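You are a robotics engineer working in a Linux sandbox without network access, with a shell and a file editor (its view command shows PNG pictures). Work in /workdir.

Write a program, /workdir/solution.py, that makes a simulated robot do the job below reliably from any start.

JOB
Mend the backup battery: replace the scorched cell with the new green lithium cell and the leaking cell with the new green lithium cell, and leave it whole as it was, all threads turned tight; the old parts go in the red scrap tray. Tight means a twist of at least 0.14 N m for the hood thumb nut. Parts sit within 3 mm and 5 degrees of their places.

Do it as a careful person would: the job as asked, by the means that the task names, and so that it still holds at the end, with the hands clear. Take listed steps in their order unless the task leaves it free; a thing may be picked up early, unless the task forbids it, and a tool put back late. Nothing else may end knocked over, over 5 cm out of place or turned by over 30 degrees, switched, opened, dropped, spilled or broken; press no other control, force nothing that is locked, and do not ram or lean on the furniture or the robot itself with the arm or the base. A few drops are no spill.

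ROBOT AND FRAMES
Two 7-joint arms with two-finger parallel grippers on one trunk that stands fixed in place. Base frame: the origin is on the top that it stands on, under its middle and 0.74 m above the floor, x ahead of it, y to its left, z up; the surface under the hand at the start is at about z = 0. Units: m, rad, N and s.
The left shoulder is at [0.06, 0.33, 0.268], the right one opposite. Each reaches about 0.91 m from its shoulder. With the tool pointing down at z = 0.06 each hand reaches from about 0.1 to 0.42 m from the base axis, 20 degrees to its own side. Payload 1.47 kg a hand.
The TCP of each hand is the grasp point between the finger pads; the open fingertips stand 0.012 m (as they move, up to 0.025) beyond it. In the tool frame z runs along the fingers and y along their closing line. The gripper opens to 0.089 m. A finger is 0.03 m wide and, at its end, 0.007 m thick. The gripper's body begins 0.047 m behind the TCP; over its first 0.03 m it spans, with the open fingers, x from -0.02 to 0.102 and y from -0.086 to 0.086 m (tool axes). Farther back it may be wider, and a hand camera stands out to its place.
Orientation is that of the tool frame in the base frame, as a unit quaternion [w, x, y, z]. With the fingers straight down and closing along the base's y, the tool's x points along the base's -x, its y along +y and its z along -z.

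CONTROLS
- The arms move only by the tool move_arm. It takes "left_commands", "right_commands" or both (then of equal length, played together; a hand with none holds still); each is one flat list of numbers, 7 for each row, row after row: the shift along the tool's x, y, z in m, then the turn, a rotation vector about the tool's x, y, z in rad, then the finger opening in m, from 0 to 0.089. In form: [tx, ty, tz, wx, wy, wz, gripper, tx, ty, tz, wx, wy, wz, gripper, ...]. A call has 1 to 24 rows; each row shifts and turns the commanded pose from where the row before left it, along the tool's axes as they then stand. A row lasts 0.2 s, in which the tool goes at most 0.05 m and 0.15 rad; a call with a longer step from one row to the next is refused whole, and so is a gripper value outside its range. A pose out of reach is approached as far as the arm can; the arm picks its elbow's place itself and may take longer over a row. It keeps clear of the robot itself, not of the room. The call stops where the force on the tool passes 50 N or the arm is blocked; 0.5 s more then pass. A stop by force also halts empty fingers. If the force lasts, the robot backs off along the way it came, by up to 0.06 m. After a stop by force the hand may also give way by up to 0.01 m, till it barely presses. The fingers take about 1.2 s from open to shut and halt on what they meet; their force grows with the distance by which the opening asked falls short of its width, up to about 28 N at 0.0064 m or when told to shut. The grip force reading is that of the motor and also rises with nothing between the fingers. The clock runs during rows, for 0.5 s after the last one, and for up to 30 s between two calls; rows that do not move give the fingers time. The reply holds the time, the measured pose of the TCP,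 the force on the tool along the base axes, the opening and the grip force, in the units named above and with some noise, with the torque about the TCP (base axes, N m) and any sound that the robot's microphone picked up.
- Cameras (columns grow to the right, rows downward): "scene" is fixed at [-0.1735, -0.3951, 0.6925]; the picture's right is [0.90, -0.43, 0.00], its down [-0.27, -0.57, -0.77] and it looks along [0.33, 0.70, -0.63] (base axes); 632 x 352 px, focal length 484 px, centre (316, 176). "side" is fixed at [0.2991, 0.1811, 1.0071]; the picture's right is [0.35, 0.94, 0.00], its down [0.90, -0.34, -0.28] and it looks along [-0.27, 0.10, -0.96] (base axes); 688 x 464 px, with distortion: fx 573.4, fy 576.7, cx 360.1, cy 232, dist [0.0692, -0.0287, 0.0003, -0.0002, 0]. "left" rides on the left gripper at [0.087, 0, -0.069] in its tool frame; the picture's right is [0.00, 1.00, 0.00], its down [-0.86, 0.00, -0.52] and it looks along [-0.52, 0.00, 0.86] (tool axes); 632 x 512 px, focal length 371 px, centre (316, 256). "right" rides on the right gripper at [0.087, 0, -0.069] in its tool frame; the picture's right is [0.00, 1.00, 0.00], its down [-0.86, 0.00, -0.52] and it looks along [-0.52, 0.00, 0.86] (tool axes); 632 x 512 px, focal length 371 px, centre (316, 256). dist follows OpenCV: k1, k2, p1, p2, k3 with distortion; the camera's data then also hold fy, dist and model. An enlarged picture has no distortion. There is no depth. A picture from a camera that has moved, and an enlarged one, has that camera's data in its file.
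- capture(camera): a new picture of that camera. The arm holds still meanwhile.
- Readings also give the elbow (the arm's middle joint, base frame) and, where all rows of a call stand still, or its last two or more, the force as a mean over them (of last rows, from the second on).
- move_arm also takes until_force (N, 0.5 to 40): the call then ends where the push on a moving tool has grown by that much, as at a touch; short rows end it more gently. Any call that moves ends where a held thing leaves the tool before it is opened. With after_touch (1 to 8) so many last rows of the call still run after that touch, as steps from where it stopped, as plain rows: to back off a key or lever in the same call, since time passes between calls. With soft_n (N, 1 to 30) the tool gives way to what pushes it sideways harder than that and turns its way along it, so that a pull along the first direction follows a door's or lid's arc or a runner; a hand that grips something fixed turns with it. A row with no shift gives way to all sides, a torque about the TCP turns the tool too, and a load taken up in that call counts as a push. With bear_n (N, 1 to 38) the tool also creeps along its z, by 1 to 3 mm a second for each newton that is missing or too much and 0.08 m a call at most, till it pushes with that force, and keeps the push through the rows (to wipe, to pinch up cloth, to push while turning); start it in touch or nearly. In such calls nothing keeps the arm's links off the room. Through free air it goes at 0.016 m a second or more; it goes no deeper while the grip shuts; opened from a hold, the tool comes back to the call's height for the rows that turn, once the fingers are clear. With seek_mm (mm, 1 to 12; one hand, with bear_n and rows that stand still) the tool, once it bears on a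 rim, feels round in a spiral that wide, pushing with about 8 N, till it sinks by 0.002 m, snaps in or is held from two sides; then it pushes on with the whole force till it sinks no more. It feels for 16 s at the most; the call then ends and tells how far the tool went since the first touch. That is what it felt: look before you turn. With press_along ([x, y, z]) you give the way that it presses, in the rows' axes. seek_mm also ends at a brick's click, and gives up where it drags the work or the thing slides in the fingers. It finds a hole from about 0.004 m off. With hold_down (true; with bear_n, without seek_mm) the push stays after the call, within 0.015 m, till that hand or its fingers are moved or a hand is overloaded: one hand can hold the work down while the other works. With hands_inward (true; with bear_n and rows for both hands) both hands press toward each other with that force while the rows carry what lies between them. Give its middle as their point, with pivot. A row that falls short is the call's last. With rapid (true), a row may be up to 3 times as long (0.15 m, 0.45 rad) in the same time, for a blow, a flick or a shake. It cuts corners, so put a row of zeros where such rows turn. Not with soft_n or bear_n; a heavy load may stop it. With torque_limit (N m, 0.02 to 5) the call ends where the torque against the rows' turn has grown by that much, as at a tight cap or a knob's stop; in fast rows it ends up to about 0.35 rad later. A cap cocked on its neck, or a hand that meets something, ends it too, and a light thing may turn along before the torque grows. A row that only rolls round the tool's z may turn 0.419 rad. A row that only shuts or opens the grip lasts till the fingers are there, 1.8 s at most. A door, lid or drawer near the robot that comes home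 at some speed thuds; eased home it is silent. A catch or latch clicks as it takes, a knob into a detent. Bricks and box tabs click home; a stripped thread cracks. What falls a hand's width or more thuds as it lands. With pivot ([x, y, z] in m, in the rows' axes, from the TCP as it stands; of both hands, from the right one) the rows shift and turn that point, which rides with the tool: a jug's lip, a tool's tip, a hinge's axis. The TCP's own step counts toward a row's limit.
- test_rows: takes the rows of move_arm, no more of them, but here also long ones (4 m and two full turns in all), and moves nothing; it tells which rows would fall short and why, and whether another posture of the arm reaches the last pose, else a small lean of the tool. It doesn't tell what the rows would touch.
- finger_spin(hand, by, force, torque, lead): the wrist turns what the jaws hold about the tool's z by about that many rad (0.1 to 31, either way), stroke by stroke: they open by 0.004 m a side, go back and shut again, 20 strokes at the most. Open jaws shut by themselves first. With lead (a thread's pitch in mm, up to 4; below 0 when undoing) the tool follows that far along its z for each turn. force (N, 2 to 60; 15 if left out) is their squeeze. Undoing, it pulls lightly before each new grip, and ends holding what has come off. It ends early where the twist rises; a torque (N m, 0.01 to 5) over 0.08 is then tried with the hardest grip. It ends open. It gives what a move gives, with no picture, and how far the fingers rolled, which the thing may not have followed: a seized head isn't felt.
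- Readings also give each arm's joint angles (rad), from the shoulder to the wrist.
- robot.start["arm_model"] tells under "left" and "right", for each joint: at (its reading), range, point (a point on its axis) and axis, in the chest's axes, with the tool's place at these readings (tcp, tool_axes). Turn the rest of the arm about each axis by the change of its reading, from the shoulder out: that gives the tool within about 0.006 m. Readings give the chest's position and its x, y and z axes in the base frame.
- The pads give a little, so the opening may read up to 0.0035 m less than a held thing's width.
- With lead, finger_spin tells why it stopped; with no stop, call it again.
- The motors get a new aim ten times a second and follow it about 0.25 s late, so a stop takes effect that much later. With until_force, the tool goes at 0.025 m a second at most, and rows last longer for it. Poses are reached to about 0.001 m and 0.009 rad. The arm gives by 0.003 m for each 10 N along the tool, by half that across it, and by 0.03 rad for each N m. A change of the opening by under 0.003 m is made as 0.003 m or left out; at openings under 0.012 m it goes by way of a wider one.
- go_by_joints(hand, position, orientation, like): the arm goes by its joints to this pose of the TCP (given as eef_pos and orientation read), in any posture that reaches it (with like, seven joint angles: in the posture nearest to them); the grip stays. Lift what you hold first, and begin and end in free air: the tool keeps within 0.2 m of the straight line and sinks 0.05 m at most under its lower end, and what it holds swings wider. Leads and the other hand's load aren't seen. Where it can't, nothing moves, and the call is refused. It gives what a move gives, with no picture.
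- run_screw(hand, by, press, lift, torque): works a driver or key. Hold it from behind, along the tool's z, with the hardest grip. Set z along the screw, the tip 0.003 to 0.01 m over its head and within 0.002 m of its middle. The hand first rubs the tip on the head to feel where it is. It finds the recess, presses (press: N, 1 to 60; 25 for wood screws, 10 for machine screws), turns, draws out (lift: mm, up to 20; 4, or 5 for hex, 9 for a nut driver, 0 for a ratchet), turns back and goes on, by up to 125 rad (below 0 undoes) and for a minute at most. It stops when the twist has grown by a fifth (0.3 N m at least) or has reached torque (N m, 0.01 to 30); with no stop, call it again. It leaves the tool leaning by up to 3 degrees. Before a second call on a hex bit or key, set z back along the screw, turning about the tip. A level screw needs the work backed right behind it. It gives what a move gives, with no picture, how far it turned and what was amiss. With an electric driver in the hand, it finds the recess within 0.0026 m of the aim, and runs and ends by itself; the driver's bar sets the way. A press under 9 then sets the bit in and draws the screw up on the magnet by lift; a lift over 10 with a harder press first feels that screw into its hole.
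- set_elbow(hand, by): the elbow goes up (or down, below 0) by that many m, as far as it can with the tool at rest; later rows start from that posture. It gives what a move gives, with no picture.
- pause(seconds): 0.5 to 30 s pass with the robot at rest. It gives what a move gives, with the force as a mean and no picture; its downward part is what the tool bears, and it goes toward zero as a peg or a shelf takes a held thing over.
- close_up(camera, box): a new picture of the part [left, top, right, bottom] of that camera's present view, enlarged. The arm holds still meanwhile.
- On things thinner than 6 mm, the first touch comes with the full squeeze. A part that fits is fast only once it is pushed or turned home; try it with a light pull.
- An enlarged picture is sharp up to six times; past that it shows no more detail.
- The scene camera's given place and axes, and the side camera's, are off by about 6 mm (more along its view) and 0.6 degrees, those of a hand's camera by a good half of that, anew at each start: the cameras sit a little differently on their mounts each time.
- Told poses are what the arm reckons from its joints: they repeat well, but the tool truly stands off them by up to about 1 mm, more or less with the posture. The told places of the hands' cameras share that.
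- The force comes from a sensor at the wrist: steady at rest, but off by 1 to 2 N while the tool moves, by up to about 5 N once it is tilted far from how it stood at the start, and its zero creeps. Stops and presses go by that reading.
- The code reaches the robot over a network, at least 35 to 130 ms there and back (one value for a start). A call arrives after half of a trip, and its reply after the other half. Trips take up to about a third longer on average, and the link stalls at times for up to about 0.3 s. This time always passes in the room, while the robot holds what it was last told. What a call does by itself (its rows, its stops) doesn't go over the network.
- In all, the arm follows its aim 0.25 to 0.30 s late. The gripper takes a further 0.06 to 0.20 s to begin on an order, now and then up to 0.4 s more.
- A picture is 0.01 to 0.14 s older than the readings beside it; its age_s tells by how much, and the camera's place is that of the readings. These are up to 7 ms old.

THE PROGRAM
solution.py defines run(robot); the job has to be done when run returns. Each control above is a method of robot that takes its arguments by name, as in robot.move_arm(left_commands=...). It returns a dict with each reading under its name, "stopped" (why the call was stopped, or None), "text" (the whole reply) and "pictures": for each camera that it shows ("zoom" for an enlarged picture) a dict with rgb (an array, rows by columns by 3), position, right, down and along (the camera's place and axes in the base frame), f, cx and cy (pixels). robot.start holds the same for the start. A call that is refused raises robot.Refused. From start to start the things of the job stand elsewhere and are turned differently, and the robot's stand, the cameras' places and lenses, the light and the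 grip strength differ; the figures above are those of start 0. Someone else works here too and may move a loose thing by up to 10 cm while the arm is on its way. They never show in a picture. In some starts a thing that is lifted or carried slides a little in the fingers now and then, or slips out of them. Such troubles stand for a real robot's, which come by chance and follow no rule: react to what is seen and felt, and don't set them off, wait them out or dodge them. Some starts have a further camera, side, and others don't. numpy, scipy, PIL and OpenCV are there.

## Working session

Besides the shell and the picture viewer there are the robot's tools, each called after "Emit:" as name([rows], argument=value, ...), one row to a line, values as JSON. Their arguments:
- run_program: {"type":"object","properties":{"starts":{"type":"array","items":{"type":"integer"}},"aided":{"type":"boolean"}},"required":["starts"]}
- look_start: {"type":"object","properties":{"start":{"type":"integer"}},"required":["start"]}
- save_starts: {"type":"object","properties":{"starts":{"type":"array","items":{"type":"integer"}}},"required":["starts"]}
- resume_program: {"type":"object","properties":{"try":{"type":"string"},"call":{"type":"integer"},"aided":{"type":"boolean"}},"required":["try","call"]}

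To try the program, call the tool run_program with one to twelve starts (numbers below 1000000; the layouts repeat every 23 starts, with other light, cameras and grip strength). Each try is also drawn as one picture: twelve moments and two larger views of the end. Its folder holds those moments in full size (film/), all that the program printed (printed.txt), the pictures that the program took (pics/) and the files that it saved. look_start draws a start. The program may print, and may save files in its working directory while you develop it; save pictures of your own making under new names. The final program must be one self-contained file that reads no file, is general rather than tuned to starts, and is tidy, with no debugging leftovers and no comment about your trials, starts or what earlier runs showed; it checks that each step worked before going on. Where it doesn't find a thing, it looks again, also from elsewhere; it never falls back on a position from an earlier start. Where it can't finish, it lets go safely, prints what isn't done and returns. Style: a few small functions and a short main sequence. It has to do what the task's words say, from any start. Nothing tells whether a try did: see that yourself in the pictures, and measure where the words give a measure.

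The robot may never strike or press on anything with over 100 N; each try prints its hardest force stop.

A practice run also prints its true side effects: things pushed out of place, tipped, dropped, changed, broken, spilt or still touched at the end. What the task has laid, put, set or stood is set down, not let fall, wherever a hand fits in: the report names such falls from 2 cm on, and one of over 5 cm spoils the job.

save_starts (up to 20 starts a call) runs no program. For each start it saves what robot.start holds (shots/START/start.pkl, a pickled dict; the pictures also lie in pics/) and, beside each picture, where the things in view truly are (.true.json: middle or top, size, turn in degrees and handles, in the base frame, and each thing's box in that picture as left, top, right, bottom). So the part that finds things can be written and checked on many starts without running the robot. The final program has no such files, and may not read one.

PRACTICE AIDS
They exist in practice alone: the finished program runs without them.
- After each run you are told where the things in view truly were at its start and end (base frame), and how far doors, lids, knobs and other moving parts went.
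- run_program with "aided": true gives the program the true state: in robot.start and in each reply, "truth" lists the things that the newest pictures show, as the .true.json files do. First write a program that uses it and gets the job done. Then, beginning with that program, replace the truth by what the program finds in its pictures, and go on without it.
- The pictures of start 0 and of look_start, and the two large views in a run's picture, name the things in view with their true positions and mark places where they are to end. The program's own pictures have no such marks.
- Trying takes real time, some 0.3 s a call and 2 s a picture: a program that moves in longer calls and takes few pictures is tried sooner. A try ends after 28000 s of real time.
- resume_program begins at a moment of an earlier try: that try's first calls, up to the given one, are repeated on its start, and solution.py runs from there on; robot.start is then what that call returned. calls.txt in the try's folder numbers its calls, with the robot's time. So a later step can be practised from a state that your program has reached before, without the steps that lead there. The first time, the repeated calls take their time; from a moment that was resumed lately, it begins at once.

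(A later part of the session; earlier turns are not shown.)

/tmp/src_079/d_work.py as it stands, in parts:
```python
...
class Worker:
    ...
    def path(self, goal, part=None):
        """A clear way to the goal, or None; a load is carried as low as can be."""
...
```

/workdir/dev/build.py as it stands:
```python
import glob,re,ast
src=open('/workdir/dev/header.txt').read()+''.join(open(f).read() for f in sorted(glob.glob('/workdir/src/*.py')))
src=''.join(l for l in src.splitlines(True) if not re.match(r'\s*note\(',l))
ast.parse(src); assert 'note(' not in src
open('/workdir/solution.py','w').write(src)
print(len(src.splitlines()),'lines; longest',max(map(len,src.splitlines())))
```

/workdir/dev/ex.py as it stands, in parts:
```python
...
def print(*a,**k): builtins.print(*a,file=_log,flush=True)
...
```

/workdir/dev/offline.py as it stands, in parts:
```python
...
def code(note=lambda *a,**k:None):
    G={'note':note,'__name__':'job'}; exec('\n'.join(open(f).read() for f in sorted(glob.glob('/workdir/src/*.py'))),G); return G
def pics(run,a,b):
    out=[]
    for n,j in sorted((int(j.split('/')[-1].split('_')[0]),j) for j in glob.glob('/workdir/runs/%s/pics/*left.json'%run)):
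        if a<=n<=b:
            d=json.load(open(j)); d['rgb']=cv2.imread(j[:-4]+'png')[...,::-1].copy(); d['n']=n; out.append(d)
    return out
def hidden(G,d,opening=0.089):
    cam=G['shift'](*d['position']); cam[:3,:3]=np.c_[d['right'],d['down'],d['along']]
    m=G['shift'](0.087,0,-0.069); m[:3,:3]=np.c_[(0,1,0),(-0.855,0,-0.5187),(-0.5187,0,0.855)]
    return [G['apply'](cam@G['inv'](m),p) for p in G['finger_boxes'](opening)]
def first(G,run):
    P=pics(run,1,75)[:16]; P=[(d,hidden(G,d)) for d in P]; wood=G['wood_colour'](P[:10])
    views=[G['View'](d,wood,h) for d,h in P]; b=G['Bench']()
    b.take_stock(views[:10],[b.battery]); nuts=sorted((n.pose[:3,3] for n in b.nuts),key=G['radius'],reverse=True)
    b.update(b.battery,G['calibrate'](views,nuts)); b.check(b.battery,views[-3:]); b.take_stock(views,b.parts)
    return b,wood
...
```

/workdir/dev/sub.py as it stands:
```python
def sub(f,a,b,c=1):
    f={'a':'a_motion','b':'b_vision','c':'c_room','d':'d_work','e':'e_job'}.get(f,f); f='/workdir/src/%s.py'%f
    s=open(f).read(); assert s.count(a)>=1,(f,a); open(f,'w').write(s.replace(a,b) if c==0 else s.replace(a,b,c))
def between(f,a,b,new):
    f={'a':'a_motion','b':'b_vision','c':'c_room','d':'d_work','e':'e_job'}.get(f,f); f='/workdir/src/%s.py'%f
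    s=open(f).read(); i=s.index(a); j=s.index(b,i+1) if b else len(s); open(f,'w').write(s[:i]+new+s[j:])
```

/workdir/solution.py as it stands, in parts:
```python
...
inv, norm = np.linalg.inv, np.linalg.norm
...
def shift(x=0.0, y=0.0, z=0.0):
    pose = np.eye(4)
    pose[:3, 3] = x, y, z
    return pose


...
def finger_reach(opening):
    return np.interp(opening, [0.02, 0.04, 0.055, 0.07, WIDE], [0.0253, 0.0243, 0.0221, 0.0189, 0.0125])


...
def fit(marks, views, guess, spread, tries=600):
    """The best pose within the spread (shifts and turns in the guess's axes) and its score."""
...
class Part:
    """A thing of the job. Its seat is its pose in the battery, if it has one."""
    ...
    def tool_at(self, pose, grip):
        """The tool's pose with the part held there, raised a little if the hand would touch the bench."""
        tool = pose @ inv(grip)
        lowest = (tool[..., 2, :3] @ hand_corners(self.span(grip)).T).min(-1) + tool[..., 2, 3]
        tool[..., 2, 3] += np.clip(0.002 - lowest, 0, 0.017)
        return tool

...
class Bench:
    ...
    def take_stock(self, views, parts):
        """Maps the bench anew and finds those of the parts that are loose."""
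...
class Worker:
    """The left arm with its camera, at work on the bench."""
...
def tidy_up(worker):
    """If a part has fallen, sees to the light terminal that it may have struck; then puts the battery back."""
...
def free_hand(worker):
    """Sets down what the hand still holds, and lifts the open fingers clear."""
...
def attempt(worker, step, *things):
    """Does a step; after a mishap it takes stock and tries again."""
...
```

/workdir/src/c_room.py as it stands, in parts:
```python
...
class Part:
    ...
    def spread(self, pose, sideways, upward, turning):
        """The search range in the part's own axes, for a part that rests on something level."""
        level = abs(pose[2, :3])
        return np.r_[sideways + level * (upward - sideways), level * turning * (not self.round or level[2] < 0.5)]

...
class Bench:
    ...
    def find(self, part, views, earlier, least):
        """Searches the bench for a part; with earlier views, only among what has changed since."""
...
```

```bash
cd /workdir; nproc; cat dev/surveys.py; cat > /tmp/tt.py <<'E'
import sys; sys.path.insert(0,'dev')
import offline as o, numpy as np
G=o.code(); run=sys.argv[1]
b,wood=o.first(G,run)
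b.find(b.terminal,b.first_views,(),0.33); T=b.terminal; home=T.pose
if home is None: print(run,'no terminal'); sys.exit()
P=o.pics(run,1,9999); S=[]; cur=[]
for d in P:
    if d['position'][2]>0.39: cur.append(d)
    else:
        S+=[cur[i:i+10] for i in range(0,len(cur)-8,10)]; cur=[]
S+=[cur[i:i+10] for i in range(0,len(cur)-8,10)]
S=S[:1]+S[1:][:3]+S[4:][-1:]
q=[G['fit'](T.marks,[G['View'](d,wood,o.hidden(G,d)) for d in s],home,T.spread(home,0.002,0.001,0.05))[1] for s in S]
print(run,'%.2f'%q[0],[(s[0]['n'],round(float(v/q[0]),2)) for s,v in zip(S[1:],q[1:])])
E
time (for r in 068_start707 068_start715 068_start722 071_start728 071_start730 071_start745 072_start751 080_start213 080_start220 080_start226 080_start210 080_start212 080_start214 080_start223 079_start207 079_start225; do echo $r; done | OMP_NUM_THREADS=1 timeout 280 xargs -P $(nproc) -n1 python3 /tmp/tt.py 2>&1 | tail -20)
```

```text
2
"""usage: surveys.py RUN: picture numbers at which a survey begins (built runs)"""
import glob,json,sys
for run in sys.argv[1:]:
    js=sorted((int(j.split('/')[-1].split('_')[0]),json.load(open(j))['position'][2]) for j in glob.glob('/workdir/runs/%s/pics/*left.json'%run))
    print(run,[js[i][0] for i in range(1,len(js)-3) if js[i-1][1]<0.39 and all(z>0.39 for _,z in js[i:i+4])])
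068_start715 0.54 [(486, 0.99), (558, 0.25), (613, 0.27), (848, 0.27)]
068_start707 0.50 [(156, 0.98), (635, 1.11), (705, 1.09), (1030, 0.28)]
068_start722 0.55 [(478, 0.37), (521, 0.37), (562, 0.36), (755, 0.38)]
071_start728 0.50 [(209, 1.03), (576, 0.99), (726, 1.03), (1058, 0.4)]
071_start745 0.55 [(290, 0.92), (384, 0.93), (575, 0.89), (861, 0.12)]
071_start730 0.49 [(119, 0.66), (577, 0.69), (651, 0.67), (943, 0.61)]
072_start751 0.49 [(92, 0.24), (166, 0.15), (256, 0.75)]
080_start213 0.38 [(102, 1.0), (1123, 1.0), (1170, 1.03), (1446, 1.04)]
080_start226 0.53 [(395, 1.01), (1019, 1.01), (1554, 1.01)]
080_start220 0.45 [(869, 1.02), (927, 1.0), (986, 0.97), (1535, 1.0)]
080_start210 0.54 [(408, 1.0), (1191, 1.01)]
080_start212 0.54 [(96, 1.0), (1100, 0.98)]
real	4m40.026s
user	8m23.228s
sys	0m12.392s
```

```bash
cd /workdir; export PYTHONPATH=dev:$PYTHONPATH; python3 - <<'E'
from sub import sub
sub('d','''    return [part.tool_at(pose, inv(tool) @ pose) for frames in groups for hold in holds
            for tool in sorted((frame @ hold for frame in frames), key=awkwardness)]
''','''    tools = [part.tool_at(pose, inv(tool) @ pose) for frames in groups for hold in holds
             for tool in sorted((frame @ hold for frame in frames), key=awkwardness)]
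    return [tool for tool in tools if part.kind != "nut" or reaches_rim(tool, pose)]
''')
sub('d','''def grasps(part, pose):
''','''def reaches_rim(tool, nut_pose):
    """Whether the fingertips come down far enough over a nut's rim to hold it."""
    return (inv(tool) @ nut_pose @ shift(z=-0.0045))[2, 3] < finger_reach(0.022) + 0.002


def grasps(part, pose):
''')
sub('d','''        self.bench.take_stock(views, self.bench.parts)

    def choose''','''        self.bench.take_stock(views, self.bench.parts)
        return views

    def choose''')
sub('e','''def tidy_up(worker):
    """If a part has fallen, sees to the light terminal that it may have struck; then puts the battery back."""
    bench, terminal, home = worker.bench, worker.bench.terminal, worker.bench.terminal.pose
    if home is not None and any(part.lost for part in bench.parts):
        terminal.lost = True
        bench.parts.append(terminal)
        attempt(worker, Worker.survey)
        attempt(worker, stand_back, terminal, home)
    attempt(worker, put_back)
''','''def see_to_terminal(worker):
    """If a part has fallen, looks whether it has struck the light terminal, and stands that back."""
    def shows_at_home(views):
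        return fit(terminal.marks, views, home, terminal.spread(home, 0.002, 0.001, 0.05))[1]

    bench, terminal, home = worker.bench, worker.bench.terminal, worker.bench.terminal.pose
    if home is None or not any(part.lost for part in bench.parts):
        return
    if shows_at_home(attempt(worker, Worker.survey)) < 0.85 * shows_at_home(bench.first_views):
        terminal.lost = True
        bench.parts.append(terminal)
        attempt(worker, Worker.survey)
        attempt(worker, stand_back, terminal, home)
''')
sub('e','''            if count:
                free_hand(worker)''','''            if count or worker.held:
                free_hand(worker)''')
sub('e','''    tidy_up(worker)
''','''    try:
        see_to_terminal(worker)
    finally:
        attempt(worker, put_back)
''')
E
python3 dev/build.py; diff /tmp/solution_079.py solution.py; python3 -m pyflakes solution.py 2>&1 | head; grep -n "tidy_up" -r dev src | grep -v pyc; cat > /tmp/tg2.py <<'E'
import sys; sys.path.insert(0,'/workdir')
import solution as s, numpy as np
n=s.Part('nut')
for p in (n.upright,n.flipped,s.shift(z=0.107),n.lying): print(len(s.grasps(n,s.shift(0.3,0.3,0)@p))/24)
for k in ('hood','board','new cell','terminal','battery'):
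    q=s.Part(k); print(k,len(s.grasps(q,s.shift(0.3,0.3,0)@q.upright)))
E
python3 -B /tmp/tg2.py
```

```text
1559 lines; longest 129
822a823,827
> def reaches_rim(tool, nut_pose):
>     """Whether the fingertips come down far enough over a nut's rim to hold it."""
>     return (inv(tool) @ nut_pose @ shift(z=-0.0045))[2, 3] < finger_reach(0.022) + 0.002
> 
> 
840,841c845,847
<     return [part.tool_at(pose, inv(tool) @ pose) for frames in groups for hold in holds
<             for tool in sorted((frame @ hold for frame in frames), key=awkwardness)]
---
>     tools = [part.tool_at(pose, inv(tool) @ pose) for frames in groups for hold in holds
>              for tool in sorted((frame @ hold for frame in frames), key=awkwardness)]
>     return [tool for tool in tools if part.kind != "nut" or reaches_rim(tool, pose)]
980a987
>         return views
1461,1462c1468,1472
< def tidy_up(worker):
<     """If a part has fallen, sees to the light terminal that it may have struck; then puts the battery back."""
---
> def see_to_terminal(worker):
>     """If a part has fallen, looks whether it has struck the light terminal, and stands that back."""
>     def shows_at_home(views):
>         return fit(terminal.marks, views, home, terminal.spread(home, 0.002, 0.001, 0.05))[1]
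> 
1464c1474,1476
<     if home is not None and any(part.lost for part in bench.parts):
---
>     if home is None or not any(part.lost for part in bench.parts):
>         return
>     if shows_at_home(attempt(worker, Worker.survey)) < 0.85 * shows_at_home(bench.first_views):
1469d1480
<     attempt(worker, put_back)
1492c1503
<             if count:
---
>             if count or worker.held:
1530c1541,1544
<     tidy_up(worker)
---
>     try:
>         see_to_terminal(worker)
>     finally:
>         attempt(worker, put_back)
python3.13: No module named pyflakes
dev/harness.py:142:        b.nuts[0].lost=True; G['tidy_up'](w)
18.0
16.0
19.0
11.083333333333334
hood 100
board 80
new cell 240
terminal 20
battery 20
grep: dev/__pycache__/harness.cpython-313.pyc: binary file matches
```

Emit:
run_program(starts=[213,220])

```text
start 213: the program ran to its end; ended at 1197 s after 989 calls; force stops 0; side effects: none; picture: runs/082_start213/film.png
truly, at the start (base frame, m): backup battery base middle [0.259, 0.248, 0.054], turned -92.0 degrees; green lithium cell middle [0.261, 0.293, 0.043], turned -92.0 degrees; green lithium cell middle [0.119, 0.514, 0.009], turned 68.0 degrees; green lithium cell middle [0.259, 0.233, 0.043], turned -92.0 degrees; green lithium cell middle [0.227, 0.385, 0.033], turned -119.0 degrees; red contact board middle [0.259, 0.248, 0.083], turned -92.0 degrees; grey battery hood middle [0.259, 0.248, 0.082], turned -92.0 degrees; hood thumb nut middle [0.262, 0.322, 0.1], turned -92.0 degrees; hood thumb nut middle [0.257, 0.174, 0.1], turned -92.0 degrees; scorched cell middle [0.26, 0.263, 0.043], turned -92.0 degrees; leaking cell middle [0.258, 0.203, 0.043], turned -92.0 degrees; red scrap tray top [0.25, 0.061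, 0.004], turned -102.0 degrees; battery leaflet middle [0.482, 0.199, 0.133], turned -96.0 degrees; blue cloth middle [0.431, 0.525, 0.022], its own corners [[0.35, 0.564, 0.009], [0.375, 0.534, 0.001], [0.477, 0.426, 0.001], [0.423, 0.607, 0.006]], 21% lying open; teal t-shirt middle [0.479, -0.183, 0.035], its own corners (two of the hem, then the upper outer ends) [[0.56, -0.188, 0.002], [0.484, -0.206, 0.001], [0.463, -0.085, 0.001], [0.54, -0.256, 0.003]], the middle of its top edge [0.387, -0.131, 0.002], 17% lying open; red scrap tray middle [0.25, 0.061, 0.014], turned 78.0 degrees
truly, at the end (base frame, m): backup battery base middle [0.257, 0.251, 0.054], turned -93.0 degrees; green lithium cell middle [0.26, 0.295, 0.043], turned -93.0 degrees; green lithium cell middle [0.258, 0.266, 0.043], turned -48.0 degrees; green lithium cell middle [0.256, 0.236, 0.043], turned -93.0 degrees; green lithium cell middle [0.254, 0.206, 0.043], turned 133.0 degrees; red contact board middle [0.258, 0.25, 0.083], turned -93.0 degrees; grey battery hood middle [0.257, 0.251, 0.082], turned -93.0 degrees; hood thumb nut middle [0.262, 0.324, 0.1], turned 61.0 degrees; hood thumb nut middle [0.253, 0.177, 0.1], turned 56.0 degrees; scorched cell middle [0.226, 0.065, 0.037], turned -90.0 degrees; leaking cell middle [0.247, 0.041, 0.037], turned -60.0 degrees; red scrap tray top [0.25, 0.061, 0.004], turned -102.0 degrees; six pole terminal middle [0.188, 0.302, 0.011], turned -92.0 degrees; folded teal t-shirt middle [0.293, -0.411, 0.031], turned -89.0 degrees; folded teal t-shirt middle [0.301, -0.406, 0.01], turned -91.0 degrees; new cell holder middle [0.169, 0.439, 0.01], turned -107.0 degrees
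The battery is mended.

start 220: the program ran to its end; ended at 1348 s after 1109 calls; force stops 0; side effects: none; picture: runs/082_start220/film.png
truly, at the start (base frame, m): backup battery base middle [0.272, 0.181, 0.054], turned -53.0 degrees; green lithium cell middle [0.245, 0.217, 0.043], turned -53.0 degrees; green lithium cell middle [0.224, 0.42, 0.033], turned 68.0 degrees; green lithium cell middle [0.281, 0.169, 0.043], turned -53.0 degrees; green lithium cell middle [0.145, 0.495, 0.033], turned 104.0 degrees; red contact board middle [0.272, 0.181, 0.083], turned -53.0 degrees; grey battery hood middle [0.272, 0.181, 0.082], turned -53.0 degrees; hood thumb nut middle [0.227, 0.24, 0.1], turned -53.0 degrees; hood thumb nut middle [0.316, 0.121, 0.1], turned -53.0 degrees; scorched cell middle [0.263, 0.193, 0.043], turned -53.0 degrees; leaking cell middle [0.299, 0.145, 0.043], turned -53.0 degrees; red scrap tray top [0.189, -0.031, 0.004], turned 68.0 degrees; battery leaflet middle [0.491, 0.188, 0.133], turned -92.0 degrees; blue cloth middle [0.43, 0.525, 0.022], its own corners [[0.35, 0.565, 0.009], [0.375, 0.535, 0.001], [0.477, 0.426, 0.001], [0.423, 0.607, 0.006]], 21% lying open; teal t-shirt middle [0.479, -0.183, 0.035], its own corners (two of the hem, then the upper outer ends) [[0.56, -0.187, 0.002], [0.484, -0.206, 0.001], [0.463, -0.084, 0.001], [0.54, -0.256, 0.003]], the middle of its top edge [0.387, -0.13, 0.002], 17% lying open; red scrap tray middle [0.189, -0.031, 0.014], turned -112.0 degrees
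truly, at the end (base frame, m): backup battery base middle [0.271, 0.181, 0.054], turned -54.0 degrees; green lithium cell middle [0.244, 0.218, 0.043], turned -54.0 degrees; green lithium cell middle [0.262, 0.193, 0.043], turned -22.0 degrees; green lithium cell middle [0.279, 0.169, 0.043], turned -54.0 degrees; green lithium cell middle [0.297, 0.144, 0.043], turned -16.0 degrees; red contact board middle [0.271, 0.181, 0.083], turned -55.0 degrees; grey battery hood middle [0.271, 0.181, 0.082], turned -54.0 degrees; hood thumb nut middle [0.227, 0.241, 0.1], turned 109.0 degrees; hood thumb nut middle [0.314, 0.121, 0.1], turned 123.0 degrees; scorched cell middle [0.166, -0.022, 0.037], turned -90.0 degrees; leaking cell middle [0.18, -0.049, 0.037], turned -72.0 degrees; red scrap tray top [0.189, -0.031, 0.004], turned 68.0 degrees; folded teal t-shirt middle [0.293, -0.411, 0.031], turned -89.0 degrees; relay box middle [0.228, -0.198, 0.013], turned -90.0 degrees; folded teal t-shirt middle [0.301, -0.406, 0.01], turned -91.0 degrees; red scrap tray middle [0.189, -0.031, 0.014], turned -112.0 degrees
mount nut: the nut has left the fingers
The battery is mended.
```

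```bash
cd /workdir; cp solution.py /tmp/solution_082.py; rm -rf /tmp/src_082; cp -r src /tmp/src_082
```

```text
(no output)
```

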